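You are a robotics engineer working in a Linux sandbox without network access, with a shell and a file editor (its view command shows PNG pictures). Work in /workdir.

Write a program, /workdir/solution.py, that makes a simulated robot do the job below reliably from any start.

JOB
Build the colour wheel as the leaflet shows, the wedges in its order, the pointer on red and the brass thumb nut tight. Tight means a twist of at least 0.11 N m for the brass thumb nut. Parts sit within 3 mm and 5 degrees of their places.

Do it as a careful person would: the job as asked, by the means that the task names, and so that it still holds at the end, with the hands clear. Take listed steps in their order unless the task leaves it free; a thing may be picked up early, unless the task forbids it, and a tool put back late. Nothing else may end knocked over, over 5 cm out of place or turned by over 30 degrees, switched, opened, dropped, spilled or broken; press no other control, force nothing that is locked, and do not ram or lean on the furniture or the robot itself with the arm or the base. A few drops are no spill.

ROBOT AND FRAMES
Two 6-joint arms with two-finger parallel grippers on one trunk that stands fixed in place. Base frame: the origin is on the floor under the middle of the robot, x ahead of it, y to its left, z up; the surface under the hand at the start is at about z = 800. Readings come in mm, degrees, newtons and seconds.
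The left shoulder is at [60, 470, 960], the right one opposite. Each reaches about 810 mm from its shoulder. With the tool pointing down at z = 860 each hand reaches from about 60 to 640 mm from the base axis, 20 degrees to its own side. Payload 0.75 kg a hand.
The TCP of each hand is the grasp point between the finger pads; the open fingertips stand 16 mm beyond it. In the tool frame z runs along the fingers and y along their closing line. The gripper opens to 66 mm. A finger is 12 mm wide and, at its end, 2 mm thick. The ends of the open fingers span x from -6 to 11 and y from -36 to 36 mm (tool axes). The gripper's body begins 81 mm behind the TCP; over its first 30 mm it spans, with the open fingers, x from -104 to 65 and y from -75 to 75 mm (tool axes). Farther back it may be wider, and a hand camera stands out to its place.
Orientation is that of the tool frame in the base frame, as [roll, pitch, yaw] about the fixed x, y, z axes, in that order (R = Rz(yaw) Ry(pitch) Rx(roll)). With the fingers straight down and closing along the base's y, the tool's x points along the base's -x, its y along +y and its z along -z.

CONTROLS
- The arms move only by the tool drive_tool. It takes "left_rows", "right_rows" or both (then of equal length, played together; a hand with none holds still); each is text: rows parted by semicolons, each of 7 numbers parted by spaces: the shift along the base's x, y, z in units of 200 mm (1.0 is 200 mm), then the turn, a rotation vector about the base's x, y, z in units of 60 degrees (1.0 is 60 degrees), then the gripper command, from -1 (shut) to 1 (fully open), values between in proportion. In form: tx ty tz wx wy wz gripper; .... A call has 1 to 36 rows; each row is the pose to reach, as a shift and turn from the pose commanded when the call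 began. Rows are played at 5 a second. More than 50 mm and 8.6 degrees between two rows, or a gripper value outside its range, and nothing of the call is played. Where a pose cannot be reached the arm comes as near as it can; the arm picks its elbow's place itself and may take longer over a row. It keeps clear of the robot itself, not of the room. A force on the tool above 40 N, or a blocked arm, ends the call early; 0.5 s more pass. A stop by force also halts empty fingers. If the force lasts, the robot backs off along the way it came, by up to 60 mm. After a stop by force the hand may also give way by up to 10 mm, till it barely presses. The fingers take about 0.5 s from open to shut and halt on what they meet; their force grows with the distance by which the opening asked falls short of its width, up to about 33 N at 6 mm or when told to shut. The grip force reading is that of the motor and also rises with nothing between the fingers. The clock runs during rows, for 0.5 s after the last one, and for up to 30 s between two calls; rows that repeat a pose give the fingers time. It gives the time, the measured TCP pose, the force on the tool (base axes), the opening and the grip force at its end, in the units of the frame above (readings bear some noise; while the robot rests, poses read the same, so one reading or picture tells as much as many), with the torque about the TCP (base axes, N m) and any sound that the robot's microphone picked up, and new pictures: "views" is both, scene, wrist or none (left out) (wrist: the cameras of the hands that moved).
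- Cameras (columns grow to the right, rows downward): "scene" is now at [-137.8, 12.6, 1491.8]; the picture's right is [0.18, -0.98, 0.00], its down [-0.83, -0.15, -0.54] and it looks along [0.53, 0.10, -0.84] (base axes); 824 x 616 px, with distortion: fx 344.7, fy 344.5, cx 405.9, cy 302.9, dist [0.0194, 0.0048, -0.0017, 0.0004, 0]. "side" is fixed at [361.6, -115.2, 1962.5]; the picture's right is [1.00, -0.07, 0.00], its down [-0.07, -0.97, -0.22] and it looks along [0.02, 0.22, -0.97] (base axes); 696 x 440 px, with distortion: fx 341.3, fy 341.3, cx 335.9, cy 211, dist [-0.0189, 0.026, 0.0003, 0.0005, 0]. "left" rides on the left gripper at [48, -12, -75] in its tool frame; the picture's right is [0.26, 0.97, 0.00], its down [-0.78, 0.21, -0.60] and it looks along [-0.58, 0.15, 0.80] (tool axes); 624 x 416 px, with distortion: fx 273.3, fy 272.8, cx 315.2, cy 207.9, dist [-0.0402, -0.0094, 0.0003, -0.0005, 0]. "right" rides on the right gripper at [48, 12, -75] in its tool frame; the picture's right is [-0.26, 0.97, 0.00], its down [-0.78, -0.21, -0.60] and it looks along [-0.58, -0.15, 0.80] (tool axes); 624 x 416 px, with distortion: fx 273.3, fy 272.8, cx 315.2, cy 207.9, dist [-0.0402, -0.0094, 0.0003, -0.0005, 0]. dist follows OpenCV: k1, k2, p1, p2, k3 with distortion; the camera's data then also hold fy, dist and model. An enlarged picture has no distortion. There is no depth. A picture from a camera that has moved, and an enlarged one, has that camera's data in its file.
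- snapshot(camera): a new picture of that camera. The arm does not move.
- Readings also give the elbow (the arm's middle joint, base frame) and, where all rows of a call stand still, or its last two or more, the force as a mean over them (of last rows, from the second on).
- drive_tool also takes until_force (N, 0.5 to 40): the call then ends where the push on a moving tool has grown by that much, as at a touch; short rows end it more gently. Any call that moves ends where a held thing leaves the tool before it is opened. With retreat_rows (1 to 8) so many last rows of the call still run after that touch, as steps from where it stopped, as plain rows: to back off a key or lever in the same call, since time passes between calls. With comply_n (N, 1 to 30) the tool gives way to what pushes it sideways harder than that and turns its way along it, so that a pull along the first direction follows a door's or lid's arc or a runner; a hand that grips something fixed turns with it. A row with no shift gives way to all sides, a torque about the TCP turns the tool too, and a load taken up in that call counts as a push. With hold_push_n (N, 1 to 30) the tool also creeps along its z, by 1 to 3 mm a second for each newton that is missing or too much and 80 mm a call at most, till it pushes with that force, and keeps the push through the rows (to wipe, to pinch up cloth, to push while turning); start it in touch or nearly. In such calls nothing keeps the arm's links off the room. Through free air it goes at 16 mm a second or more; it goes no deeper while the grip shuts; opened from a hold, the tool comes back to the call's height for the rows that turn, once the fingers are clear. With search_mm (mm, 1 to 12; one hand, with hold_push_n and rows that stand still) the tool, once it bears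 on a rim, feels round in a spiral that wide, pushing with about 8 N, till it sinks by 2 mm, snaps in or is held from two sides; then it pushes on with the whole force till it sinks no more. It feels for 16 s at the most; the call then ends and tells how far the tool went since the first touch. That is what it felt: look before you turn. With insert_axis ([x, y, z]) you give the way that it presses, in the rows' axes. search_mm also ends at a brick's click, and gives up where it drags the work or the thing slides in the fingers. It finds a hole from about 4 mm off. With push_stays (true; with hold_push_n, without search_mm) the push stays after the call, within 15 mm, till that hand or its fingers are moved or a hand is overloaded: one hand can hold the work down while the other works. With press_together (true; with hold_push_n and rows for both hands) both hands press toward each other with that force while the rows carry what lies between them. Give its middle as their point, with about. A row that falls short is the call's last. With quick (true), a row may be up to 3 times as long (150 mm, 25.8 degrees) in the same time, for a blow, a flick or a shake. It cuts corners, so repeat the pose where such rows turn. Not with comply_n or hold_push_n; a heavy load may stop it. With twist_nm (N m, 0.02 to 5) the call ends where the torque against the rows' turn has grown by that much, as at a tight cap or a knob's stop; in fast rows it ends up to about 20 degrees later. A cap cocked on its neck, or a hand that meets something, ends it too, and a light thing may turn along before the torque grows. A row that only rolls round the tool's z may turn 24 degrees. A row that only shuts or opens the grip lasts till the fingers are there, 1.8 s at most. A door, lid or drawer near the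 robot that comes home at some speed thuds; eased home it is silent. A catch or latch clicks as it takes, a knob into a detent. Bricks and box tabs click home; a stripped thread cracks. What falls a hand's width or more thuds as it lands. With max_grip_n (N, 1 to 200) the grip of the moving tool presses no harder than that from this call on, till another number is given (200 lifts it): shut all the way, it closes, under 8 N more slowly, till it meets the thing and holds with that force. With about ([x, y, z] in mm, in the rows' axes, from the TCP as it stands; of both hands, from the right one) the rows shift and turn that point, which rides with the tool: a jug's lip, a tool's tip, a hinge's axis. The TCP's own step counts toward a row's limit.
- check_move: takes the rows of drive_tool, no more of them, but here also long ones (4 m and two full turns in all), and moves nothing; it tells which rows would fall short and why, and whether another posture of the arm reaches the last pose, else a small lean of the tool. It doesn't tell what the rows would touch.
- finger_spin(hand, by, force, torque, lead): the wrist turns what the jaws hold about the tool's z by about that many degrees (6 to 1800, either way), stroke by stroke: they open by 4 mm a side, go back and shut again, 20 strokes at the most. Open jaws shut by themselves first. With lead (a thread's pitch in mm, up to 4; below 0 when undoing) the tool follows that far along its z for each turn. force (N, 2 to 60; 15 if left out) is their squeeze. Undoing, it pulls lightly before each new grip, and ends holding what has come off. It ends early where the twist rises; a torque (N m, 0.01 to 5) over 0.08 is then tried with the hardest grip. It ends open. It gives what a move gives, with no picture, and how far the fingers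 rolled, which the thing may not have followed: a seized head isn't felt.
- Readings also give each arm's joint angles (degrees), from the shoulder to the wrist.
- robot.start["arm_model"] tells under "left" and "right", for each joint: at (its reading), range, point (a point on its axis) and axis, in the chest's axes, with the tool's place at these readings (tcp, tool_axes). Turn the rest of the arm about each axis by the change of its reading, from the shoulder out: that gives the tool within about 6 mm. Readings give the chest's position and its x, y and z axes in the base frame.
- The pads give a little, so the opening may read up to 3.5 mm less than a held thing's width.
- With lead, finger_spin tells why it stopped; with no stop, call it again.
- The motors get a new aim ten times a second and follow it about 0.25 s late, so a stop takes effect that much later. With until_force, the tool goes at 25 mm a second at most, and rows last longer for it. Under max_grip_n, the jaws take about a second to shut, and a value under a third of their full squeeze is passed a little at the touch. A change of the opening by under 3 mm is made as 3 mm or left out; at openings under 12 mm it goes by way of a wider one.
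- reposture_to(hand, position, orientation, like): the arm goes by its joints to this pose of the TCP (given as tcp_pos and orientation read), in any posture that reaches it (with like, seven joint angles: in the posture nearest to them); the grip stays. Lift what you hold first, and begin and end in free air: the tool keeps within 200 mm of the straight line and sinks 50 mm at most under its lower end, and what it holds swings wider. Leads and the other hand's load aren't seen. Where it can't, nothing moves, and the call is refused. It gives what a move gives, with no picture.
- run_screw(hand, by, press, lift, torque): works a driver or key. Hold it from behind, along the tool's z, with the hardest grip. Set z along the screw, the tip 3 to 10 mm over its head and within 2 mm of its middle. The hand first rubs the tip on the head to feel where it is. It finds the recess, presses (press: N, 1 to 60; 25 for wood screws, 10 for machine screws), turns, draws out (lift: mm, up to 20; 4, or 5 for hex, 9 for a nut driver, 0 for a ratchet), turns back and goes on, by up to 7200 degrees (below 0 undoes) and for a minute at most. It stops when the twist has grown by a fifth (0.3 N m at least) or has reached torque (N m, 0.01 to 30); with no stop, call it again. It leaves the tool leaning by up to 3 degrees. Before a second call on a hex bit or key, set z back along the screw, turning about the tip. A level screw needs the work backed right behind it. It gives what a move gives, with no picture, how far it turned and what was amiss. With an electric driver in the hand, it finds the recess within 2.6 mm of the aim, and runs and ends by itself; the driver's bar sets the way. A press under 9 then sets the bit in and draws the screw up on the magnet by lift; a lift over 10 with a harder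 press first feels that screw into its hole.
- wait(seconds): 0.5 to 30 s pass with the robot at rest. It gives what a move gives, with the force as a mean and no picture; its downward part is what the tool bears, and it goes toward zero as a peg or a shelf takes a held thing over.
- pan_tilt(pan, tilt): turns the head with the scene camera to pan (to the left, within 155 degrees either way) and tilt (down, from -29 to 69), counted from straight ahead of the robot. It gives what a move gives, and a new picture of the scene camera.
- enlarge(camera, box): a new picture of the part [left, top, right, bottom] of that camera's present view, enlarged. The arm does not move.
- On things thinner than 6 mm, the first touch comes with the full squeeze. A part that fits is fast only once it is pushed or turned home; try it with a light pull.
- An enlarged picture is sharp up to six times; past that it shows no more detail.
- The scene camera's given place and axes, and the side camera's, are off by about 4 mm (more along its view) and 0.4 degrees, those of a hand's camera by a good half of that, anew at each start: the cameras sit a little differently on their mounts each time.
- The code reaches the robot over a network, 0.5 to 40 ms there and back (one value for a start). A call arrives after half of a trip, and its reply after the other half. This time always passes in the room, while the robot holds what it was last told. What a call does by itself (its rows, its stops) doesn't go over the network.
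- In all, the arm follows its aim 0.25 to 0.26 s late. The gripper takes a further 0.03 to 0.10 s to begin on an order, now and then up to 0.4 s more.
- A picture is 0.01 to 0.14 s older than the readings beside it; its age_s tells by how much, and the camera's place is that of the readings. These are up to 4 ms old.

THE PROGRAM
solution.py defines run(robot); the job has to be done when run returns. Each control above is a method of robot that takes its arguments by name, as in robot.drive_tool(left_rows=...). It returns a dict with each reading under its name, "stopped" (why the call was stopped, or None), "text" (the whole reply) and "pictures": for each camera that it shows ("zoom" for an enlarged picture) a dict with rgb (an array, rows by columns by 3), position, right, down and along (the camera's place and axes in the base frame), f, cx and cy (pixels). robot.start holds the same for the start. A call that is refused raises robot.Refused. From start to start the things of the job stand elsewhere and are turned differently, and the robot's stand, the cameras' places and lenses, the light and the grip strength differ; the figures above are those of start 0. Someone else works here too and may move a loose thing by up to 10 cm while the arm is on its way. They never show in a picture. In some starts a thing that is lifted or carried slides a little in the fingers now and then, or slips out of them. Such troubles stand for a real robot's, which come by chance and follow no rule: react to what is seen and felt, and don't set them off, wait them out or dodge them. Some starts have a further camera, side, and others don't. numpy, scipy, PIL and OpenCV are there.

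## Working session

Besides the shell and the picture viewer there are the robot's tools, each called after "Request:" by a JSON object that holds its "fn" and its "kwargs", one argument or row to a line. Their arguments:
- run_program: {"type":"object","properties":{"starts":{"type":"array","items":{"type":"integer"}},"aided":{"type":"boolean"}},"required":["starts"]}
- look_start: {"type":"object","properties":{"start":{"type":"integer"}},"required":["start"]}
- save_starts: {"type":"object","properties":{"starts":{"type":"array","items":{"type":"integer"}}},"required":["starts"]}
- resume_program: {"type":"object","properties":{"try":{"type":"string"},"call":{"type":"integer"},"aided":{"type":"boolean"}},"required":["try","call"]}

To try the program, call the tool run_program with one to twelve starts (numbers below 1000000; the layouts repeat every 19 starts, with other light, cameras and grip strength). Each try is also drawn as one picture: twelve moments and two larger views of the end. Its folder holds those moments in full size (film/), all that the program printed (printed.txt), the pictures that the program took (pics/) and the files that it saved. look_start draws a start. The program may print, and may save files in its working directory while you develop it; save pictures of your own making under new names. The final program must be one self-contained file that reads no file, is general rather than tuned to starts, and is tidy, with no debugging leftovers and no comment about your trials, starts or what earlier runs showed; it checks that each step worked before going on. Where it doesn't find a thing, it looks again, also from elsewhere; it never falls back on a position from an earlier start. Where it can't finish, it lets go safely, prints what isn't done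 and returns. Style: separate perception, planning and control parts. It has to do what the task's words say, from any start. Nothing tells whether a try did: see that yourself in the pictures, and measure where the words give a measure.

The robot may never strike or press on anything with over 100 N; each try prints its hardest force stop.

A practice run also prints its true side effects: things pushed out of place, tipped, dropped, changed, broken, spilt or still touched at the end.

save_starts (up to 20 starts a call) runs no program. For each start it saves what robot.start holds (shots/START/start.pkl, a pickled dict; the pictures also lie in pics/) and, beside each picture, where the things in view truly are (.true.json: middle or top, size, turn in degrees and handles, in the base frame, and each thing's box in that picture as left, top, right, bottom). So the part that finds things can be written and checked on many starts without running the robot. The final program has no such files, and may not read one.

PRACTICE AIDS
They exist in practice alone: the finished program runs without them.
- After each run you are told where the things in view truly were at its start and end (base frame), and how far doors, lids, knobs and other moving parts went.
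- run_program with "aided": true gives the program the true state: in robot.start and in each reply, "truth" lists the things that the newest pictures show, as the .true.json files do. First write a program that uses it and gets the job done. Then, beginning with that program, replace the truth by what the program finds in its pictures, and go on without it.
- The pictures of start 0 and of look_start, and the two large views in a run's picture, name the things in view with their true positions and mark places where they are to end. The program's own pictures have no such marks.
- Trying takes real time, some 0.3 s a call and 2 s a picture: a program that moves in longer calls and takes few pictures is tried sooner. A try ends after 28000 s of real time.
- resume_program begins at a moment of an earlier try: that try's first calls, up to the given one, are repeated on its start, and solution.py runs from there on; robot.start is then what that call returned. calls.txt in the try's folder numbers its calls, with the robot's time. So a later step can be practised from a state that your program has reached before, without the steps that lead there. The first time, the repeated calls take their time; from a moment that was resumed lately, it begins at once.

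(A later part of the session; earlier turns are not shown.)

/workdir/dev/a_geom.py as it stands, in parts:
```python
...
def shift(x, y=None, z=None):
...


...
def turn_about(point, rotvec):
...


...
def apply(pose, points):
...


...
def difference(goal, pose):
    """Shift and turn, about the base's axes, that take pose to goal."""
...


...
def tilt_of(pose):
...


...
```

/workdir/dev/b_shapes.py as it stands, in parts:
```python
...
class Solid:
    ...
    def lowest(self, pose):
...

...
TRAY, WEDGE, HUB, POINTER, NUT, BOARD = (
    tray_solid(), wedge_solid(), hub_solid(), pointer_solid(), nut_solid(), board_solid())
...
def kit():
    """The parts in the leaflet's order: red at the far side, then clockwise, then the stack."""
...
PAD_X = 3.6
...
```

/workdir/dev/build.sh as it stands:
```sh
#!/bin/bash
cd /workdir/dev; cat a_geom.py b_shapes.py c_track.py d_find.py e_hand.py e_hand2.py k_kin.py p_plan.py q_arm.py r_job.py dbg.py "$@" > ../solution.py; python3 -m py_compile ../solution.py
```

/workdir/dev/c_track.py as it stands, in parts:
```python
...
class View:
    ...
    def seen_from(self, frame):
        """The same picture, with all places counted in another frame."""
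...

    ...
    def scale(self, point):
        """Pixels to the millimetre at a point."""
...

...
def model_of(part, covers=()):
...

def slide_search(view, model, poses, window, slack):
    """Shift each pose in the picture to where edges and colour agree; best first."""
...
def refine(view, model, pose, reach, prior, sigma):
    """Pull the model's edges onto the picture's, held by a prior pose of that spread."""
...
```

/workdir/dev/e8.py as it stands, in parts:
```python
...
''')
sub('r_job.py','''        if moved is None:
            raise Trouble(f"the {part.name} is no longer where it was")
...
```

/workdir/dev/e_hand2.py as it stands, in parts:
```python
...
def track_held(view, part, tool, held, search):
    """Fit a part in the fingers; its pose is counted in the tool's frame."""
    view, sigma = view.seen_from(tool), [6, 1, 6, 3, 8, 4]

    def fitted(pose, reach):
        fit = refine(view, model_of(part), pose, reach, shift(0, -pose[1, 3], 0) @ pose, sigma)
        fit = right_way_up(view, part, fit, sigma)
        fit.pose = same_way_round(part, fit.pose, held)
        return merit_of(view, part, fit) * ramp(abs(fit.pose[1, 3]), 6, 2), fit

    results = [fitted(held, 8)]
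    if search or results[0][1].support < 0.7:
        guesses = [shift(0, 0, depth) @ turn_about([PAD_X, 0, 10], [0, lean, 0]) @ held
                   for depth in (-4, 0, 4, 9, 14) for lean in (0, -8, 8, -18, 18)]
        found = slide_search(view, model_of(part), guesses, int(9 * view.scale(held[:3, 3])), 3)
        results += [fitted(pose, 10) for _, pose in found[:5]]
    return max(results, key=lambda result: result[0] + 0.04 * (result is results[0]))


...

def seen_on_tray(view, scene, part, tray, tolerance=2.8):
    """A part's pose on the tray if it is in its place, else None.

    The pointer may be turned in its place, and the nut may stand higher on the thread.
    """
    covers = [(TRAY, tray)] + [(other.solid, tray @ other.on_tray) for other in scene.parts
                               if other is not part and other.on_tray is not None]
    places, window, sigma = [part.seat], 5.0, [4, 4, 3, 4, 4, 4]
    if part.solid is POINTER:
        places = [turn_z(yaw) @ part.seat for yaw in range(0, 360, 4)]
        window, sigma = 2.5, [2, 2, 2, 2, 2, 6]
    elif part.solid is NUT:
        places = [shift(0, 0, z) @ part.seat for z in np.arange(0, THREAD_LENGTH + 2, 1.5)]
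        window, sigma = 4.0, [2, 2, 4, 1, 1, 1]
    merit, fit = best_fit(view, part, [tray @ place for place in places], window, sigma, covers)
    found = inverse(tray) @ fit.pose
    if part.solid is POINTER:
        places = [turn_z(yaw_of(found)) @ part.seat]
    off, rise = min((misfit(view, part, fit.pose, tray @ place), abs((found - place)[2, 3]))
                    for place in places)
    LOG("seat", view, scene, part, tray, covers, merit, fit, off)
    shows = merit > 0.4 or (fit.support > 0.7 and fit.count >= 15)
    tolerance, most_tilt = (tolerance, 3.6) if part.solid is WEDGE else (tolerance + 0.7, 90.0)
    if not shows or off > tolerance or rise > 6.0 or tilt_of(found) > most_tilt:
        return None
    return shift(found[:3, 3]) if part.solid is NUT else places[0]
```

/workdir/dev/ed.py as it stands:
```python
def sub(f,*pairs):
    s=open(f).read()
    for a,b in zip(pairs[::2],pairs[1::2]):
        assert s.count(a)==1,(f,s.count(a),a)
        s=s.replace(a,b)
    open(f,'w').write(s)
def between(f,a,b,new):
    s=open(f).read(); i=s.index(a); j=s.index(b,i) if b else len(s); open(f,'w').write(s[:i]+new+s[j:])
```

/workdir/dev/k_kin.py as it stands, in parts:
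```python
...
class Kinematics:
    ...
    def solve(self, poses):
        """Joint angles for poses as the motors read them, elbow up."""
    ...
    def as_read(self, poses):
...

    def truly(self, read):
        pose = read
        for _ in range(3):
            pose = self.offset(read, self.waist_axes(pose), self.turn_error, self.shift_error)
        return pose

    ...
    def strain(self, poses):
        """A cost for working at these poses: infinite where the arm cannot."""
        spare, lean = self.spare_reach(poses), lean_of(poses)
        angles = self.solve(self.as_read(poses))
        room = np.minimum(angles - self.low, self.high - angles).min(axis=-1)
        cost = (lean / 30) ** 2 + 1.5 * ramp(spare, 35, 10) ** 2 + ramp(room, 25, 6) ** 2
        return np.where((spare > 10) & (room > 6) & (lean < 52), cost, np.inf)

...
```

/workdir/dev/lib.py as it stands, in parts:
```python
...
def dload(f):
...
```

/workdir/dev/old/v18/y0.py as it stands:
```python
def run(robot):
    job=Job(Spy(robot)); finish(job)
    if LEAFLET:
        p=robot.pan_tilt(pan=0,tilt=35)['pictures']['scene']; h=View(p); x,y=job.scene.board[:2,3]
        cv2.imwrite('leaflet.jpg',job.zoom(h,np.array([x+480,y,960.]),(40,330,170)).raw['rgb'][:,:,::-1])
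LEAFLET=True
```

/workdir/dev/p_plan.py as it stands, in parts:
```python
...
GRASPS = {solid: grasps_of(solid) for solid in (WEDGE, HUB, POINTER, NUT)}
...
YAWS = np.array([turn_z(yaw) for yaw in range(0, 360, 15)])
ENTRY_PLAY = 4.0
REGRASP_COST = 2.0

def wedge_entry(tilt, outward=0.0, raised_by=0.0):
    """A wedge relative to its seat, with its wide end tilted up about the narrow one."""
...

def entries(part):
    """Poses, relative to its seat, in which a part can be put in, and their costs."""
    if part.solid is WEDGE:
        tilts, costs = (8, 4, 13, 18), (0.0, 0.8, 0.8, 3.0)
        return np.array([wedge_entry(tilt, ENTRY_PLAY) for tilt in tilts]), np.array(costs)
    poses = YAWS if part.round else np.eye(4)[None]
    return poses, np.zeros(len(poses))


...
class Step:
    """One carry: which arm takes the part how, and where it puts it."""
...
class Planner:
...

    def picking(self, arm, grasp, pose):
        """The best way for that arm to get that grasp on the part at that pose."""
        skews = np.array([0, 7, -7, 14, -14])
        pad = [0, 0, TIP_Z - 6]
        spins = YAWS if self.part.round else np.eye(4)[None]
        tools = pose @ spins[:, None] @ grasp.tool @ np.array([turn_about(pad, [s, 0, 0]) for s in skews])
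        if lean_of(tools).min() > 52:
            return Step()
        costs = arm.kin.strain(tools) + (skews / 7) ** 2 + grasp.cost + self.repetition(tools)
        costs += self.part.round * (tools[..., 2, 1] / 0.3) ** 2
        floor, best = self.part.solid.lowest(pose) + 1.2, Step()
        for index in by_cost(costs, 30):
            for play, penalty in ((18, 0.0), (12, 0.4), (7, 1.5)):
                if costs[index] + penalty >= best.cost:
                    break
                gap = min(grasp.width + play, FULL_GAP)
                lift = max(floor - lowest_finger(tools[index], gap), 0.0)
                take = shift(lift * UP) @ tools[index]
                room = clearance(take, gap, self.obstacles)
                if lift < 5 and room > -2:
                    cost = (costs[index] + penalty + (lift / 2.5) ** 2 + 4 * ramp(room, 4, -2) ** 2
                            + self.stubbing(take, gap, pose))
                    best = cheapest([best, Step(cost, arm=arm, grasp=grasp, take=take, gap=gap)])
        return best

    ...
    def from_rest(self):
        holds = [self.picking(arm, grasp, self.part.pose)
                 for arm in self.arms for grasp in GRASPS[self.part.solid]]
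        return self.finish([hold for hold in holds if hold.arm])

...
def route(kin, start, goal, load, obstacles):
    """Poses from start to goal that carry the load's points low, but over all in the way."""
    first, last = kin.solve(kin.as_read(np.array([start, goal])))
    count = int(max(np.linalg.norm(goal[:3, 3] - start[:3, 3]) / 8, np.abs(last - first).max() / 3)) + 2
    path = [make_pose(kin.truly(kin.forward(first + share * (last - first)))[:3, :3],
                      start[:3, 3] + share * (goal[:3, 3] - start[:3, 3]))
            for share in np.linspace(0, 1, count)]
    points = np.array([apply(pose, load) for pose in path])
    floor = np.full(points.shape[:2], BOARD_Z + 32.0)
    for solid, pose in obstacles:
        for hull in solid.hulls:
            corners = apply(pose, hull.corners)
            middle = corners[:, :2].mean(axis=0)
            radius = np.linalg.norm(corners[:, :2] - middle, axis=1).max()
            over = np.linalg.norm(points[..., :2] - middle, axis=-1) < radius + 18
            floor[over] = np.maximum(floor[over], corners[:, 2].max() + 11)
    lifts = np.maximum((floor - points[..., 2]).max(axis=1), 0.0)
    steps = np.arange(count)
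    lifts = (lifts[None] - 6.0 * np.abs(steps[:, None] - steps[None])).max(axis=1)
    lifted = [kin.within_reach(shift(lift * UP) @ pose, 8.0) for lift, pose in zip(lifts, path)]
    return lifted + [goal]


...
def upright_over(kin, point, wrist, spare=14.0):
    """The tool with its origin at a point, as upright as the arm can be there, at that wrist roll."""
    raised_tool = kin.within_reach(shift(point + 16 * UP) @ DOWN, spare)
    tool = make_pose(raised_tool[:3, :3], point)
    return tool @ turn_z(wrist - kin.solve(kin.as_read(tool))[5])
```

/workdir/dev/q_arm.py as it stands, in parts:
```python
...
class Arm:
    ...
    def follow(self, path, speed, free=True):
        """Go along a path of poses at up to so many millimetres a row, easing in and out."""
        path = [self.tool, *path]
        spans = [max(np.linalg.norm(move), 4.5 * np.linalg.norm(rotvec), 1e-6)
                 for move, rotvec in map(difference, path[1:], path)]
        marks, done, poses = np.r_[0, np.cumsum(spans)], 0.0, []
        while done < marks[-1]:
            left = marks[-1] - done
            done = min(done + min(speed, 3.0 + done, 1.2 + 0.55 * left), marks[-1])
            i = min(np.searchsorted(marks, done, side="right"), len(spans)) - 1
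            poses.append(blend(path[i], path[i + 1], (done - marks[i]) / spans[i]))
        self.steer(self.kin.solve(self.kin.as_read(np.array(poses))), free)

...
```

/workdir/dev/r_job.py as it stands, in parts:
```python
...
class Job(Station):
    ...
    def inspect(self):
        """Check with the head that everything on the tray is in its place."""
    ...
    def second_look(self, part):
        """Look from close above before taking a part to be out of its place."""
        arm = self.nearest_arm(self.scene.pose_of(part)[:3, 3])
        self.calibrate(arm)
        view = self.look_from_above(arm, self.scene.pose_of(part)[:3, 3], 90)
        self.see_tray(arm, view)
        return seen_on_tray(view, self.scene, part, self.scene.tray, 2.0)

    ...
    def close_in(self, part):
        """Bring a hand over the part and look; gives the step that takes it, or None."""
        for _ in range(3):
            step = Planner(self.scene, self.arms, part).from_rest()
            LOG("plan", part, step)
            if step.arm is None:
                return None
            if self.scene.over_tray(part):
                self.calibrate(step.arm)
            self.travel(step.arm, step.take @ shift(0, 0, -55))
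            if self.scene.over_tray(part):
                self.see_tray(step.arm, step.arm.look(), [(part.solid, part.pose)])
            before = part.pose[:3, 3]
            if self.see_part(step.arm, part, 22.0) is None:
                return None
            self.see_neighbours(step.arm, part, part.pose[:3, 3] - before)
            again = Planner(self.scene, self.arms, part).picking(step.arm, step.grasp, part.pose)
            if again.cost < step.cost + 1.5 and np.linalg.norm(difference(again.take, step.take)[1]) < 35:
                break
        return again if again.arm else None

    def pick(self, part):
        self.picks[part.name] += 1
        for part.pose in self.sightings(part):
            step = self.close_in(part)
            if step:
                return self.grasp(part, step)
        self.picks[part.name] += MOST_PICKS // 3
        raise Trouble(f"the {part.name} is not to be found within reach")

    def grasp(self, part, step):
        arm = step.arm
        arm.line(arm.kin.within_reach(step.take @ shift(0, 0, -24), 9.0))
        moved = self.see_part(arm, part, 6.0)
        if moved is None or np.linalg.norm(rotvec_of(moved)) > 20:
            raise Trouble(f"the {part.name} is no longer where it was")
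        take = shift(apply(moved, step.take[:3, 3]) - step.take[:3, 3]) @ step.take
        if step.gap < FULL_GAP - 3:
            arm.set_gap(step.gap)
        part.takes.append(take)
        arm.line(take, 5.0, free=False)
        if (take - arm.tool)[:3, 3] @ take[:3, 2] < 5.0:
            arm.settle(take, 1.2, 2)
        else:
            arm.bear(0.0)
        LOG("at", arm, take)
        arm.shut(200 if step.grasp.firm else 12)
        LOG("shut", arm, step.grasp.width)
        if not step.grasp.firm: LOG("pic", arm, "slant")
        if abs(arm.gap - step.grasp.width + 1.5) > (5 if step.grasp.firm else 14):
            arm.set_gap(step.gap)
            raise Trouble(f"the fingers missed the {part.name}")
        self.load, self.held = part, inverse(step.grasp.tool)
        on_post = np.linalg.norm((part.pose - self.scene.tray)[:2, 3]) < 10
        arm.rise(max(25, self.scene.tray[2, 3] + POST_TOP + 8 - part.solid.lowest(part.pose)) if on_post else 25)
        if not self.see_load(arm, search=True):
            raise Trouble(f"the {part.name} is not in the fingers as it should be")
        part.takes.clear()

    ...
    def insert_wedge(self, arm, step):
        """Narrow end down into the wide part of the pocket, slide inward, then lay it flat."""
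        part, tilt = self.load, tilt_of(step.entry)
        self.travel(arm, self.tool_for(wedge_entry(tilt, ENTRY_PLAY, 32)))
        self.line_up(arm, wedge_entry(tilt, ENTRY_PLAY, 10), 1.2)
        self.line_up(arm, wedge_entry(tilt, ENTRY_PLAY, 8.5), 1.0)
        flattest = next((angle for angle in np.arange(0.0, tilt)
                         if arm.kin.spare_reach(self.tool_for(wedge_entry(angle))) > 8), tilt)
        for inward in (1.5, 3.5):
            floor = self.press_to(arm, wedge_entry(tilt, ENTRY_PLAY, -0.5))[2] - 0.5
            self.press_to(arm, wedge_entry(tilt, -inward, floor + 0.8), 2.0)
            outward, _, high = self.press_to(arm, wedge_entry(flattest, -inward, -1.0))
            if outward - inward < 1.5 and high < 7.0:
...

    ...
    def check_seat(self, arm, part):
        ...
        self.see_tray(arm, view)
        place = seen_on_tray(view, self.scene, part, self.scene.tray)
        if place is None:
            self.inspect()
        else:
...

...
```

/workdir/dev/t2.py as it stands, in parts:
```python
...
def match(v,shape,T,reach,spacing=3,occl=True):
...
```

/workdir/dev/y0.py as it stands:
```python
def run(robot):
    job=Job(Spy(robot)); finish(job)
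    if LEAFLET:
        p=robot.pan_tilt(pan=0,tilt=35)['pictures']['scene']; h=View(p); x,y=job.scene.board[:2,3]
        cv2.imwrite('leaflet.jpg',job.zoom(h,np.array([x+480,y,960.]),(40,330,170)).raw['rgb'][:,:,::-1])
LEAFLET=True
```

View /workdir/v/m.png

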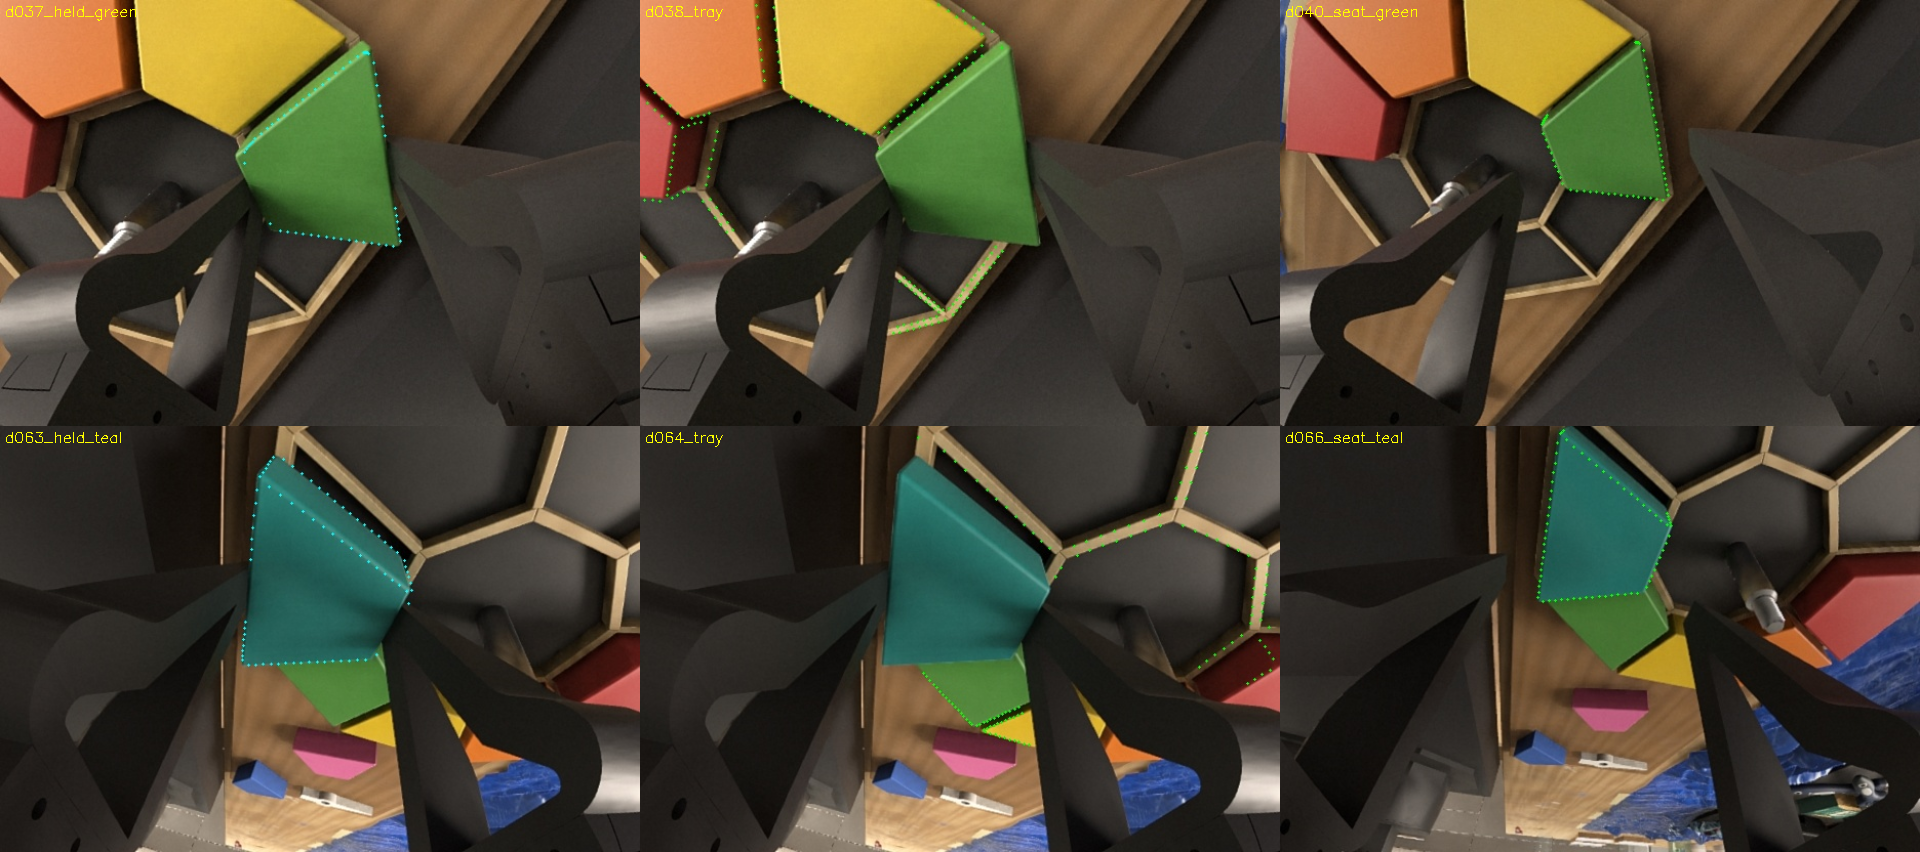

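```bash
cd /workdir/dev; cat lib.py; cat t33.py
```

```text
import pickle,sys,glob,time,os,json
exec(''.join(open('/workdir/dev/'+f).read() for f in ['a_geom.py','b_shapes.py','c_track.py','d_find.py','e_hand.py','k_kin.py','p_plan.py']))
LOG=lambda *a:None
np.set_printoptions(precision=2,suppress=True,linewidth=200)
def load(n):
    p=pickle.load(open(n+'.pkl','rb')); p['rgb']=cv2.imread(n+'.png')[:,:,::-1]; v=View(p); v.p=p; return v
def tname(part): return {'hub':'grey hub','pointer':'white pointer','nut':'brass thumb nut'}.get(part.name,part.name+' wedge')
def tcentre(part,T): return apply(T,{'pointer':[16,0,0],'nut':[0,0,-3]}.get(part.name,[0,0,0]))
def crop(v,model,T,size=300,rad=None,label=''):
    c=v.project(T[:3,3])[0]; r=(rad or model.members[0][1].radius*1.25)*v.scale(T[:3,3]); s=size/2/r
    A=np.array([[s,0,size/2-s*c[0]],[0,s,size/2-s*c[1]]]); im=cv2.warpAffine(np.ascontiguousarray(v.p['rgb'][:,:,::-1]),A,(size,size),flags=cv2.INTER_CUBIC)
    for n,e,px,nr in model.visible(v,T):
        for u in px: cv2.circle(im,tuple((A@[*u,1]).round().astype(int)),1,(0,255,0),-1)
    cv2.putText(im,label,(2,12),0,.38,(0,255,255),1); return im
def mont(ims,cols,out='/workdir/v/m.png'):
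    ims=list(ims)
    while len(ims)%cols: ims.append(ims[0]*0)
    cv2.imwrite(out,np.vstack([np.hstack(ims[i:i+cols]) for i in range(0,len(ims),cols)]))
def readpose(r,h): return make_pose(Rotation.from_euler('xyz',r[h+'_orientation'],degrees=True).as_matrix(),r[h+'_tcp_pos'])
exec(open('/workdir/dev/e_hand2.py').read())
def dload(f):
    d=pickle.load(open(f,'rb')); p=d['pic']; p['rgb']=cv2.imdecode(p['rgb'],1); v=View(p); v.p=p; v.pose=d['pose']; v.covers=[(FINGER,c) for c in d['covers']]; return v,d
class FakeArm: pass
def cload(run,n):
    st=pickle.load(open('/workdir/runs/%s/ck_%d.pkl'%(run,n),'rb')); sc=Scene()
    for p,(a,b) in zip(sc.parts,st['parts']): p.pose,p.on_tray=a,b
    sc.tray,sc.board=st['tray'],st['board']; arms=[]
    for d in st['arms']:
        a=FakeArm(); k=Kinematics.__new__(Kinematics); k.__dict__.update(d['kin']); a.__dict__.update(d); a.kin=k; a.tool=k.truly(a.read); arms.append(a)
    return sc,arms,st
def pload(f):
    p=json.load(open(f[:-4]+'.json')); p['rgb']=cv2.imread(f)[:,:,::-1]; v=View(p); v.p=p; return v
def truth(s):
    TR={}
    for f in glob.glob(f'/workdir/shots/{s%19}/pics/*.true.json'): TR.update({t['name']:t for t in json.load(open(f))['things']})
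    return TR
def overlay(v,model,T):
    im=np.ascontiguousarray(v.p['rgb'][:,:,::-1]).copy()
    for n,e,px,nr in model.visible(v,T):
        for u in px: cv2.circle(im,tuple(u.round().astype(int)),1,(0,255,0),-1)
    return im
from lib import *
nut=kit()[-1]; ims=[]; rows=[]; t=time.time(); R=[]
for f in sorted(glob.glob('/workdir/runs/01[58]*/d*_nut.pkl')+glob.glob('/workdir/runs/02[03]*/d*_nut.pkl')):
    if 'sight' in f or 'seat' in f or ('023_' in f and int(os.path.basename(f)[1:].split('_')[0])>145): continue
    v,d=dload(f)
    if 'held' in f:
        m,ft=track_held(v,nut,d['tool'],d['prior'],True); T=d['fit']
    else:
        m,ft=track_part(v,nut,d['prior'],22 if np.linalg.norm((d['prior']-d['fit'])[:3,3])>3 else 6); T=d['fit']
    a=angle_between(T[:3,2],ft.pose[:3,2]); R.append(m)
    if a>4 or m<0.65 or '023' in f: print(f[14:-4].ljust(30),'%.2f/%.2f bore %.2f angle %.0f'%(m,ft.support,ft.bore,a),(T-ft.pose)[:3,3])
print(np.mean(R),len(R),time.time()-t)
```

```bash
cd /workdir/dev; cat > t37.py <<'E'
from lib import *
P={p.name:p for p in kit()}
n=0; bad=0
for f in sorted(sum([glob.glob('/workdir/runs/%s*/d*_held_*.pkl'%r) for r in sys.argv[1:]],[])):
    v,d=dload(f); part=P[d['name']]
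    if part.solid is not WEDGE or abs(d['fit'][1,1])>0.5 or abs(d['fit'][1,0])<0.9: continue
    view=v.seen_from(d['tool']); held=d['fit']; M=model_of(part); top=apply(held,[0,0,11 if held[2,2]<0 else -11])
    res=[]
    for lean in (0,-4,4,-8,8):
        g=turn_about(top,[0,lean,0])@held
        ft=refine(view,M,g,5,shift(0,-g[1,3],0)@g,[6,1,6,3,8,4])
        res.append((ft.support,ft.count,difference(ft.pose,held)))
    b=max(res,key=lambda r:r[0]+0.02*(r is res[0])); n+=1
    if abs(b[2][1][1])>2:
        bad+=1; print(f[14:-4].ljust(36),'%.2f %d -> %.2f %d'%(res[0][0],res[0][1],b[0],b[1]),b[2][0],b[2][1],(shift(b[2][0])@held)[:3,3])
print(bad,n)
E
python3 t37.py 026 027
```

```text
026_start11/d032_held_yellow         0.74 56 -> 0.94 72 [ 0.3   0.21 -0.37] [ 0.53 -2.64 -1.11] [ 2.33 -0.19 15.53]
026_start11/d077_held_purple         0.72 55 -> 0.78 59 [ 0.31 -0.77 -1.33] [1.54 3.37 0.51] [ 3.37 -0.54 13.35]
026_start14/d077_held_purple         0.87 53 -> 0.87 53 [-0.31 -0.12 -0.26] [1.23 2.72 0.41] [ 1.89  0.93 14.08]
026_start15/d008_held_red            0.76 44 -> 0.84 39 [ 0.21 -0.14 -0.05] [ 1.01  2.31 -0.15] [ 3.21 -0.37 13.73]
026_start15/d016_held_orange         0.83 63 -> 0.87 66 [-0.2  -0.04 -0.5 ] [0.98 2.67 0.4 ] [ 2.88  0.54 12.94]
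026_start15/d041_held_green          0.90 67 -> 0.93 69 [ 0.12 -0.09  0.82] [ 1.41 -3.34  0.47] [ 3.47 -0.46 12.95]
026_start15/d049_held_teal           0.79 40 -> 0.97 52 [-0.13  0.   -0.59] [-3.74 -3.37 -0.74] [ 1.12  0.04 15.61]
026_start15/d050_held_teal           0.91 49 -> 0.91 49 [-0.2   0.36  0.48] [-2.83 -2.21 -0.66] [ 1.1   0.03 15.7 ]
026_start42/d016_held_orange         0.80 61 -> 0.85 66 [0.37 0.31 0.61] [ 1.02 -3.82  1.37] [ 3.3   0.26 15.57]
026_start42/d079_held_pink           0.75 38 -> 0.81 40 [-0.28  0.33 -1.06] [ 1.2  -6.46 -2.56] [-0.38 -0.33 16.05]
026_start50/d038_held_green          0.83 63 -> 0.94 72 [ 0.23 -0.1   0.25] [-1.47 -2.49 -0.82] [ 4.41 -0.2  15.49]
026_start50/d040_held_green          0.80 61 -> 0.84 64 [ 0.3  -0.13  0.33] [-2.68 -3.27 -1.33] [ 4.69 -0.09 15.17]
027_start57/d010_held_red            0.75 32 -> 0.79 34 [ 0.22  0.15 -1.2 ] [-1.7  -2.77 -0.81] [ 0.19 -0.34 13.35]
027_start57/d035_held_green          0.85 62 -> 0.88 64 [ 0.24  0.01 -1.02] [0.29 2.02 0.11] [ 4.83  0.43 13.9 ]
027_start58/d025_held_orange         0.73 54 -> 0.79 59 [-0.07 -0.72  1.52] [-2.3  -3.61 -0.86] [ 5.08 -0.35 15.48]
027_start59/d045_held_green          0.91 69 -> 0.96 72 [ 0.07 -0.07  1.06] [ 0.88 -2.96  0.47] [ 6.63 -0.36 14.35]
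027_start59/d047_held_green          0.88 65 -> 0.96 72 [-0.06 -0.42  1.46] [ 1.98 -3.35  0.77] [ 6.57 -0.44 14.6 ]
027_start63/d008_held_red            0.79 47 -> 0.85 50 [-0.82  0.35  1.33] [ 1.25 -4.51 -0.1 ] [ 2.59 -0.48 16.08]
027_start63/d025_held_yellow         0.89 68 -> 0.91 69 [-0.41  0.01 -0.  ] [-2.66  3.48 -1.24] [ 2.65  0.48 15.06]
027_start64/d040_held_yellow         0.96 45 -> 0.96 45 [-0.39  0.03  0.66] [ 0.7  -2.21  0.26] [ 2.63 -0.27 14.44]
027_start64/d079_held_purple         0.88 44 -> 0.97 58 [ 1.02 -0.03 -2.4 ] [3.12 7.59 1.09] [ 4.86  0.17 14.9 ]
027_start64/d080_held_purple         0.91 57 -> 0.94 58 [-0.19 -0.16 -0.2 ] [1.41 2.1  0.39] [ 5.2   0.57 14.83]
027_start74/d035_held_green          0.83 49 -> 0.92 55 [-0.94  0.19  1.41] [ 1.17 -4.11  0.17] [-0.4  -0.08 18.34]
027_start74/d037_held_green          0.83 48 -> 0.88 53 [-0.85  0.2   1.42] [ 1.31 -5.06  0.1 ] [-0.31 -0.03 18.16]
027_start74/d061_held_teal           0.86 66 -> 0.91 68 [ 0.13 -0.07  0.87] [-1.28 -2.96 -0.49] [ 3.75  0.79 15.36]
027_start74/d063_held_teal           0.83 64 -> 0.92 70 [ 0.12 -0.11  0.93] [-1.51 -3.16 -0.53] [ 3.8   0.79 15.16]
26 363
```

```bash
cd /workdir/dev; python3 - <<'E'
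from ed import *
sub('e_hand2.py','''    results = [fitted(held, 8)]
    if search or results[0][1].support < 0.7:
        guesses = [shift(0, 0, depth) @ turn_about([PAD_X, 0, 10], [0, lean, 0]) @ held
                   for depth in (-4, 0, 4, 9, 14) for lean in (0, -8, 8, -18, 18)]
        found = slide_search(view, model_of(part), guesses, int(9 * view.scale(held[:3, 3])), 3)
        results += [fitted(pose, 10) for _, pose in found[:5]]
    return max(results, key=lambda result: result[0] + 0.04 * (result is results[0]))
''','''    def best_of(results):
        return max(results, key=lambda result: result[0] + 0.03 * (result is results[0]))

    def leant(pose, lean):
        return turn_about([PAD_X, 0, 5], [0, lean, 0]) @ pose

    best = fitted(held, 8)
    if search or best[1].support < 0.7:
        guesses = [shift(0, 0, depth) @ leant(held, lean)
                   for depth in (-4, 0, 4, 9, 14) for lean in (0, -8, 8, -18, 18)]
        found = slide_search(view, model_of(part), guesses, int(9 * view.scale(held[:3, 3])), 3)
        best = best_of([best] + [fitted(pose, 10) for _, pose in found[:5]])
    if part.solid is WEDGE:
        best = best_of([best] + [fitted(leant(best[1].pose, lean), 5) for lean in (0, -4, 4, -8, 8)])
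    return best
''')
E
cat > t38.py <<'E'
from lib import *
P={p.name:p for p in kit()}
# spread of the estimated bottom-edge position between the pictures of one hold
new=[];old=[]
for run in sorted(sum([glob.glob('/workdir/runs/%s*'%r) for r in sys.argv[1:]],[])):
    fs=sorted(glob.glob(run+'/d*_held_*.pkl')); groups={}
    last=None
    for f in fs:
        v,d=dload(f); part=P[d['name']]
        if part.solid is not WEDGE or abs(d['fit'][1,1])>0.5 or abs(d['fit'][1,0])<0.9: last=None; continue
        first=last is None or last[0]!=d['name'] or np.abs(last[1]-d['prior']).max()>1e-6
        if first: key=f; prior=d['prior']
        m,ft=track_held(v,part,d['tool'],prior,first); prior=ft.pose
        pt=[-23.5,0,-11 if d['fit'][2,2]<0 else 11]
        groups.setdefault(key,[]).append((apply(d['fit'],pt)[0],apply(ft.pose,pt)[0],ft.support))
        last=(d['name'],d['fit'])
    for k,g in groups.items():
        g=np.array(g)
        if len(g)>=3:
            old.append(np.ptp(g[:,0])); new.append(np.ptp(g[:,1]))
            if max(old[-1],new[-1])>1.6 or abs(g[-1,0]-g[-1,1])>1: print(k[14:-4].ljust(34),g[:,0].round(1),g[:,1].round(1),g[:,2])
print(np.mean(old),np.mean(new),np.percentile(old,90),np.percentile(new,90))
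E
time python3 t38.py 026 027
```

```text
026_start14/d007_held_red          [ 0.1 -0.3  1.4] [ 0.1 -0.3  1.4] [0.98 0.88 0.73]
026_start14/d030_held_yellow       [-1.8 -0.1 -0.5] [-1.8 -0.1 -0. ] [0.85 0.92 0.89]
026_start37/d025_held_yellow       [0.  3.7 2.8 3.3 3.4] [0.  2.5 2.6 2.8 3.3] [0.92 0.97 0.96 0.9  0.9 ]
027_start64/d049_held_green        [4.  4.5 5.2] [4.  4.5 5.6] [0.92 0.93 0.89]
027_start64/d079_held_purple       [2.6 4.5 5.6] [4.7 4.8 5.8] [0.97 0.94 0.89]
0.5263652519292363 0.49973187254138257 0.9083013836218967 0.884710974955582
real	0m42.339s
user	0m41.444s
sys	0m1.053s
```

```bash
cd /workdir/dev; python3 - <<'E'
from ed import *
sub('e_hand2.py','def seen_on_tray(view, scene, part, tray, tolerance=2.8):','def seen_on_tray(view, scene, part, tray, tolerance=3.3):',
'''    tolerance, most_tilt = (tolerance, 3.6) if part.solid is WEDGE else (tolerance + 0.7, 90.0)
''','''    tolerance, most_tilt = (tolerance, 1.35 * tolerance) if part.solid is WEDGE else (3.5, 90.0)
''')
sub('p_plan.py','ENTRY_PLAY = 4.0\n','',
'''def entries(part):''','''def entry_play(tilt):
    """How far outside its seat a wedge can dip into its pocket, at that tilt."""
    return 4.0 if tilt < 7 else 6.0


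def entries(part):''',
'''(8, 4, 13, 18), (0.0, 0.8, 0.8, 3.0)''','''(10, 4, 14, 18), (0.0, 1.0, 0.8, 3.0)''',
'wedge_entry(tilt, ENTRY_PLAY) for','wedge_entry(tilt, entry_play(tilt)) for',
'''    def picking(self, arm, grasp, pose):
        """The best way for that arm to get that grasp on the part at that pose."""
''','''    def picking(self, arm, grasp, like=None):
        """The best way for that arm to get that grasp on the part, in a posture like a given one."""
        pose = self.part.pose
''',
'''        floor, best = self.part.solid.lowest(pose) + 1.2, Step()
''','''        if like is not None:
            costs[np.abs(arm.kin.posture(tools) - arm.kin.posture(like)).max(axis=-1) > 40] = np.inf
        floor, best = self.part.solid.lowest(pose) + 1.2, Step()
''',
'''        holds = [self.picking(arm, grasp, self.part.pose)
                 for arm in self.arms for grasp in GRASPS[self.part.solid]]
''','''        holds = [self.picking(arm, grasp) for arm in self.arms for grasp in GRASPS[self.part.solid]]
''',
'kin.solve(kin.as_read(np.array([start, goal])))','kin.posture(np.array([start, goal]))',
'kin.solve(kin.as_read(tool))[5]','kin.posture(tool)[5]')
sub('k_kin.py','''    def truly(self, read):''','''    def posture(self, poses):
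        """Joint angles that truly put the tool at these poses."""
        return self.solve(self.as_read(poses))

    def truly(self, read):''','angles = self.solve(self.as_read(poses))','angles = self.posture(poses)')
sub('q_arm.py','self.kin.solve(self.kin.as_read(np.array(poses)))','self.kin.posture(np.array(poses))')
s=open('r_job.py').read()
s=s.replace('ENTRY_PLAY','play'); open('r_job.py','w').write(s)
sub('r_job.py','''        part, tilt = self.load, tilt_of(step.entry)
''','''        part, tilt = self.load, tilt_of(step.entry)
        play = entry_play(tilt)
''',
'''.picking(step.arm, step.grasp, part.pose)
            if again.cost < step.cost + 1.5 and np.linalg.norm(difference(again.take, step.take)[1]) < 35:
''','''.picking(step.arm, step.grasp, like=step.take)
            if again.cost < step.cost + 1.5:
''',
'''            if step:
                return self.grasp(part, step)
''','''            if step:
                part.takes.append(step.take)
                return self.grasp(part, step)
''','''        part.takes.append(take)
''','',
'self.scene.tray, 2.0)','self.scene.tray, 2.7)',
'''        place = seen_on_tray(view, self.scene, part, self.scene.tray)
        if place is None:
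            self.inspect()''','''        place = seen_on_tray(view, self.scene, part, self.scene.tray, 2.3)
        if place is None:
            self.inspect()''')
E
grep -n 'picking(' *.py | grep -v '^old' | cut -c1-140; cat t13.py; python3 t13.py 0 1 2 3 4 5 6 7 8 9 10 11 12 13 14 15 16 17 18 2>&1 | tail -40
```

```text
p_plan.py:179:    def picking(self, arm, grasp, like=None):
p_plan.py:333:        holds = [self.picking(arm, grasp) for arm in self.arms for grasp in GRASPS[self.part.solid]]
r_job.py:387:            again = Planner(self.scene, self.arms, part).picking(step.arm, step.grasp, like=step.take)
t15.py:4:s=Planner(sc,arms,p).picking(s.arm,s.grasp,p.pose)
t22.py:11:            print(' ',round(g.width),'lean %.0f spare %.0f'%(lean_of(t),a.kin.spare_reach(t)),np.round(a.kin.solve(t)),'strain %.1
exec(open('/workdir/dev/lib.py').read())
class A:
    def __init__(s,n,st): s.name=n; s.kin=Kinematics(st['arm_model'][n],np.array(st['chest position']))
def scene_of(i):
    st=pickle.load(open(f'/workdir/shots/{i}/start.pkl','rb')); TR={}
    for f in glob.glob(f'/workdir/shots/{i}/pics/*.true.json'): TR.update({t['name']:t for t in json.load(open(f))['things']})
    sc=Scene(); b=TR['colour wheel base']; sc.tray=shift(*b['centre'][:2],824)@turn_z(b['yaw']+90); sc.board=shift(0,0,-19.5)@sc.tray
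    for p in sc.parts:
        t=TR.get(tname(p))
        if t is None: print('missing',p.name); p.pose=shift(sc.tray[0,3],300*(1 if p.name in('nut','hub','orange','yellow','teal','purple') else -1),820); continue
        yaw=t['yaw']+(90 if p.name=='pointer' else 0); c=np.array(t['centre'],float); d=c-sc.tray[:3,3]
        out=heading(0) if d[0]>80 else heading(90*np.sign(d[1])); R=turn(t['tilt']*np.cross(UP,out))@turn_z(yaw)
        p.pose=shift(c)@R@shift(-np.array({'pointer':[16,0,0],'nut':[0,0,-3]}.get(p.name,[0,0,0])))
    return sc,[A(n,st) for n in ('left','right')]
if __name__=='__main__':
  for i in map(int,sys.argv[1:]):
    sc,arms=scene_of(i); out=[]; t0=time.time()
    for p in sc.parts:
        txt=p.name[:3]+':'
        for k in range(4):
            s=Planner(sc,arms,p).from_rest()
            if s.arm is None: txt+='FAIL'; break
            txt+='%s%.0f'%(s.arm.name[0],lean_of(s.take))
            if s.spot is None: txt+='>%.0f(%.1f)'%(lean_of(p.seat@s.entry@s.grasp.tool),s.cost)+(' sw%.0f'%s.sweep if s.sweep else ''); break
            txt+='>%.0f*%s'%(lean_of(s.spot@s.grasp.tool),'t%.0f '%tilt_of(s.spot) if tilt_of(s.spot)>1 else '')
            p.pose=levelled(s.spot); p.pose[2,3]+=BOARD_Z-p.solid.lowest(p.pose)
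        p.on_tray=p.seat; out.append(txt)
    print(i,sc.tray[:2,3],*out,'%.0fs'%(time.time()-t0),flush=True)
0 [407.  76.] red:r30>31(3.4) ora:l0>10(0.2) yel:l5>11(0.2) gre:l20>22(1.2) tea:l0>10(0.2) blu:r37>27(2.9) pur:l0>10(0.1) pin:r10>10*l10>14(0.4) hub:l0>0(0.0) poi:r25>25(2.4) nut:l26>25(3.3) sw180 4s
1 [ 516. -130.] red:r10>14(0.9) ora:l10>10*r15>18(0.9) yel:l35>20*t15 r15>18(0.7) gre:r0>10(0.1) tea:l35>20*t15 r10>14(0.4) blu:r5>11(0.2) pur:l10>10*r15>18(0.8) pin:r5>15(2.5) hub:l10>10*r10>10(0.3) poi:r28>0(2.7) nut:l18>25*t30 r5>5(0.3) sw150 7s
2 [416. -80.] red:r0>10(0.1) ora:l0>0*r5>11(0.3) yel:l3>10*r5>11(0.2) gre:r0>10(0.1) tea:l15>15*r5>11(0.3) blu:r0>10(0.1) pur:l25>27(2.1) pin:r1>10(1.1) hub:l25>25(1.6) poi:r8>5(0.3) nut:l0>0*r0>0(0.1) sw165 7s
3 [402. -78.] red:r0>10(0.1) ora:l6>5*r25>27(2.0) yel:l0>0*r5>11(0.2) gre:r0>10(0.1) tea:l20>22(1.2) blu:r0>10(0.9) pur:l21>22(1.8) pin:r0>10(0.1) hub:l10>25(1.1) poi:r0>0(1.0) nut:l0>0*r0>0(0.0) sw165 5s
4 [516. -30.] red:r41>33(8.4) ora:l0>0*r35>36(3.3) yel:l33>20*t15 r30>31(2.5) gre:r0>4(1.8) tea:l10>10*l30>31(2.4) blu:r20>22(1.1) pur:l30>31(2.7) pin:r35>35*l30>31(2.5) hub:l30>30(2.4) poi:r29>25*t15 r20>20(1.0) nut:l27>30(8.1) sw45 6s
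5 [466.  70.] red:r0>0*l35>36(3.9) ora:l0>14(2.9) yel:l10>14(0.5) gre:r0>0*l20>22(1.1) tea:l5>11(0.3) blu:r30>31(2.9) pur:l0>10(0.2) pin:r25>10*t15 l20>22(1.1) hub:l5>5(0.1) poi:r29>5*l5>5(0.1) nut:l0>0(0.1) sw195 7s
6 [366.  20.] red:r10>14(0.4) ora:l5>11(0.6) yel:l5>11(0.2) gre:r0>10(0.1) tea:l0>10(0.1) blu:r10>14(0.4) pur:l0>10(0.1) pin:r0>0*l20>22(1.1) hub:l0>0(0.0) poi:r5>5(0.1) nut:l0>0(0.0) sw195 4s
7 [316. -80.] red:r0>10(0.1) ora:r10>14(0.5) yel:l3>5*r0>10(0.1) gre:r0>10(0.1) tea:l11>14(1.3) blu:r1>11(2.1) pur:l5>11(0.3) pin:r0>10(0.1) hub:l2>15(0.3) poi:r0>0(0.0) nut:l15>15(4.8) sw105 4s
8 [465.  60.] red:r40>42(6.6) ora:l25>30(6.7) yel:l15>18(0.7) gre:r0>0*l20>22(1.2) tea:l0>10(0.2) blu:r30>31(2.9) pur:l0>10(0.1) pin:r10>10*l20>22(1.2) hub:l3>5(0.1) poi:r0>0*l5>5(0.2) nut:l16>5(1.8) sw150 7s
9 [466. -30.] red:r13>22(1.1) ora:l0>0*r25>27(1.7) yel:l5>5*r20>22(1.5) gre:r0>10(0.2) tea:l20>22(1.1) blu:r10>14(0.5) pur:l20>22(1.3) pin:r25>25*l20>22(1.4) hub:l19>25(1.3) poi:r10>10(0.2) nut:l0>0*r20>20(2.6) sw120 6s
10 [ 417. -135.] red:r0>10(0.1) ora:l0>0*r20>22(1.2) yel:r5>11(0.2) gre:r0>10(0.1) tea:r12>14(2.9) blu:r0>10(0.1) pur:l0>0*r0>10(0.1) pin:r0>10(0.1) hub:l2>5*r0>0(0.0) poi:r0>0(0.0) nut:l0>0*r0>0(0.0) sw165 6s
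11 [ 466. -130.] red:r0>10(0.3) ora:l5>5*r0>10(0.2) yel:l25>15*t15 r5>11(0.2) gre:r0>10(0.1) tea:l25>10*t15 r0>10(0.2) blu:r0>10(0.1) pur:l5>5*r5>11(0.3) pin:r2>11(1.0) hub:l5>5*r5>5(0.1) poi:r0>0(0.0) nut:l5>5*r0>0(0.1) sw165 7s
12 [466. -30.] red:r20>22(1.3) ora:r30>31(3.4) yel:l0>0*r20>22(1.5) gre:r0>10(0.2) tea:l20>22(1.1) blu:r10>14(0.5) pur:l20>22(1.3) pin:r19>25*l20>22(1.4) hub:l20>20(1.3) poi:r6>10(6.0) nut:l8>35(5.5) sw105 5s
13 [516. -30.] red:r26>15*t15 r30>33(4.2) ora:l0>0*r35>36(3.3) yel:l0>0*r30>31(2.5) gre:r0>4(1.8) tea:l34>20*t15 l30>31(2.4) blu:r20>22(1.2) pur:l25>25(2.9) pin:r35>35*l30>31(2.5) hub:l30>30(2.4) poi:r20>20(1.7) nut:l15>45*t60 r30>30(4.8) sw105 6s
14 [416. -30.] red:r10>14(2.2) ora:l0>0*r20>22(1.1) yel:l0>0*r15>18(0.8) gre:r5>11(2.9) tea:l10>14(0.5) blu:r5>11(0.2) pur:l10>14(0.4) pin:r5>15(2.2) hub:l5>15(0.5) poi:r5>5(0.7) nut:l15>15(2.1) sw90 4s
15 [466. -80.] red:r10>14(0.4) ora:l0>0*r10>14(0.6) yel:l0>0*r10>14(0.6) gre:r0>10(0.1) tea:l28>31(4.0) blu:r4>14(0.4) pur:l11>5*r10>14(0.6) pin:r0>14(2.0) hub:l27>35(2.4) poi:r19>15(3.9) nut:l5>5*r5>5(0.6) sw135 7s
16 [466.  20.] red:r35>33(7.7) ora:l0>0*r40>41(4.9) yel:l15>20(3.1) gre:r5>6(1.9) tea:l5>11(0.3) blu:r20>22(1.6) pur:l5>11(0.3) pin:r5>5*l30>31(2.5) hub:l10>10(0.5) poi:r23>25(3.6) nut:l15>15(1.6) sw105 5s
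17 [316. -30.] red:r12>11(4.3) ora:r15>18(1.2) yel:l15>18(0.8) gre:r0>10(0.1) tea:l5>14(0.4) blu:r0>10(0.1) pur:l0>10(0.1) pin:r0>10(0.1) hub:l3>10(0.8) poi:r5>5(0.1) nut:l0>0(0.0) sw195 3s
18 [366.  70.] red:r17>22(2.7) ora:l0>10(0.1) yel:l4>11(1.4) gre:r15>18(1.0) tea:l0>10(0.1) blu:r20>22(1.1) pur:l0>10(0.1) pin:l12>14(2.8) hub:l0>0(0.0) poi:r20>20(1.6) nut:l0>0(0.0) sw195 2s
```

```bash
cd /workdir/dev; sed -i 's/^LEAFLET=True/LEAFLET=False/' y0.py; ./build.sh y0.py; cat > chk.py <<'E'
# paste-free check is impossible: results are read from the reply; this only summarises logs
import sys,glob,re
for d in sorted(sum([glob.glob('/workdir/runs/%s_*'%r) for r in sys.argv[1:]],[])):
    L=open(d+'/log.txt').read().splitlines()
    tw=[np for np in (re.match(r'\s+twist ([-\d.]+) ([-\d.]+)',l) for l in L) if np]
    print(d[14:],'maxtwist %.2f'%max([(float(m[1])+float(m[2]))/2 for m in tw] or [0]),'wheel looks',sum(' wheel ' in l for l in L),'plans',sum('== plan' in l for l in L),[l[8:60] for l in L if 'TROUBLE' in l],L[-1])
E
python3 chk.py 027
```

```text
027_start57 maxtwist 0.33 wheel looks 7 plans 26 [] END undone [] cpu 51
027_start58 maxtwist 0.34 wheel looks 13 plans 48 ['the left arm stopped early: stopped in row 7 (left h', 'the left arm stopped early: left hand out of reach, ', 'the left arm stopped early: left hand out of reach, '] END undone [] cpu 84
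027_start59 maxtwist 0.27 wheel looks 10 plans 36 ['the red is no longer where it was', 'the left arm stopped early: stopped in row 10 (left '] END undone [] cpu 67
027_start63 maxtwist 0.28 wheel looks 15 plans 32 ['the fingers missed the orange'] END undone [] cpu 72
027_start64 maxtwist 0.00 wheel looks 82 plans 68 ['the yellow wedge did not go into its pocket', 'the right arm stopped early: stopped in row 15 (righ', 'the left arm stopped early: left hand out of reach, ', 'the left arm stopped early: left hand out of reach, ', 'the left arm stopped early: left hand out of reach, ', 'the left arm stopped early: left hand out of reach, ', 'the left arm stopped early: left hand out of reach, ', 'the left arm stopped early: left hand out of reach, ', 'the left arm stopped early: left hand out of reach, ', 'the left arm stopped early: left hand out of reach, ', 'the left arm stopped early: left hand out of reach, ', 'the left arm stopped early: left hand out of reach, ', 'the left arm stopped early: left hand out of reach, ', 'the left arm stopped early: left hand out of reach, ', 'the left arm stopped early: left hand out of reach, '] END undone ['put on the nut', 'tighten the nut'] cpu 272
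027_start65 maxtwist 0.35 wheel looks 8 plans 30 [] END undone [] cpu 56
027_start74 maxtwist 0.26 wheel looks 8 plans 28 [] END undone [] cpu 54
```

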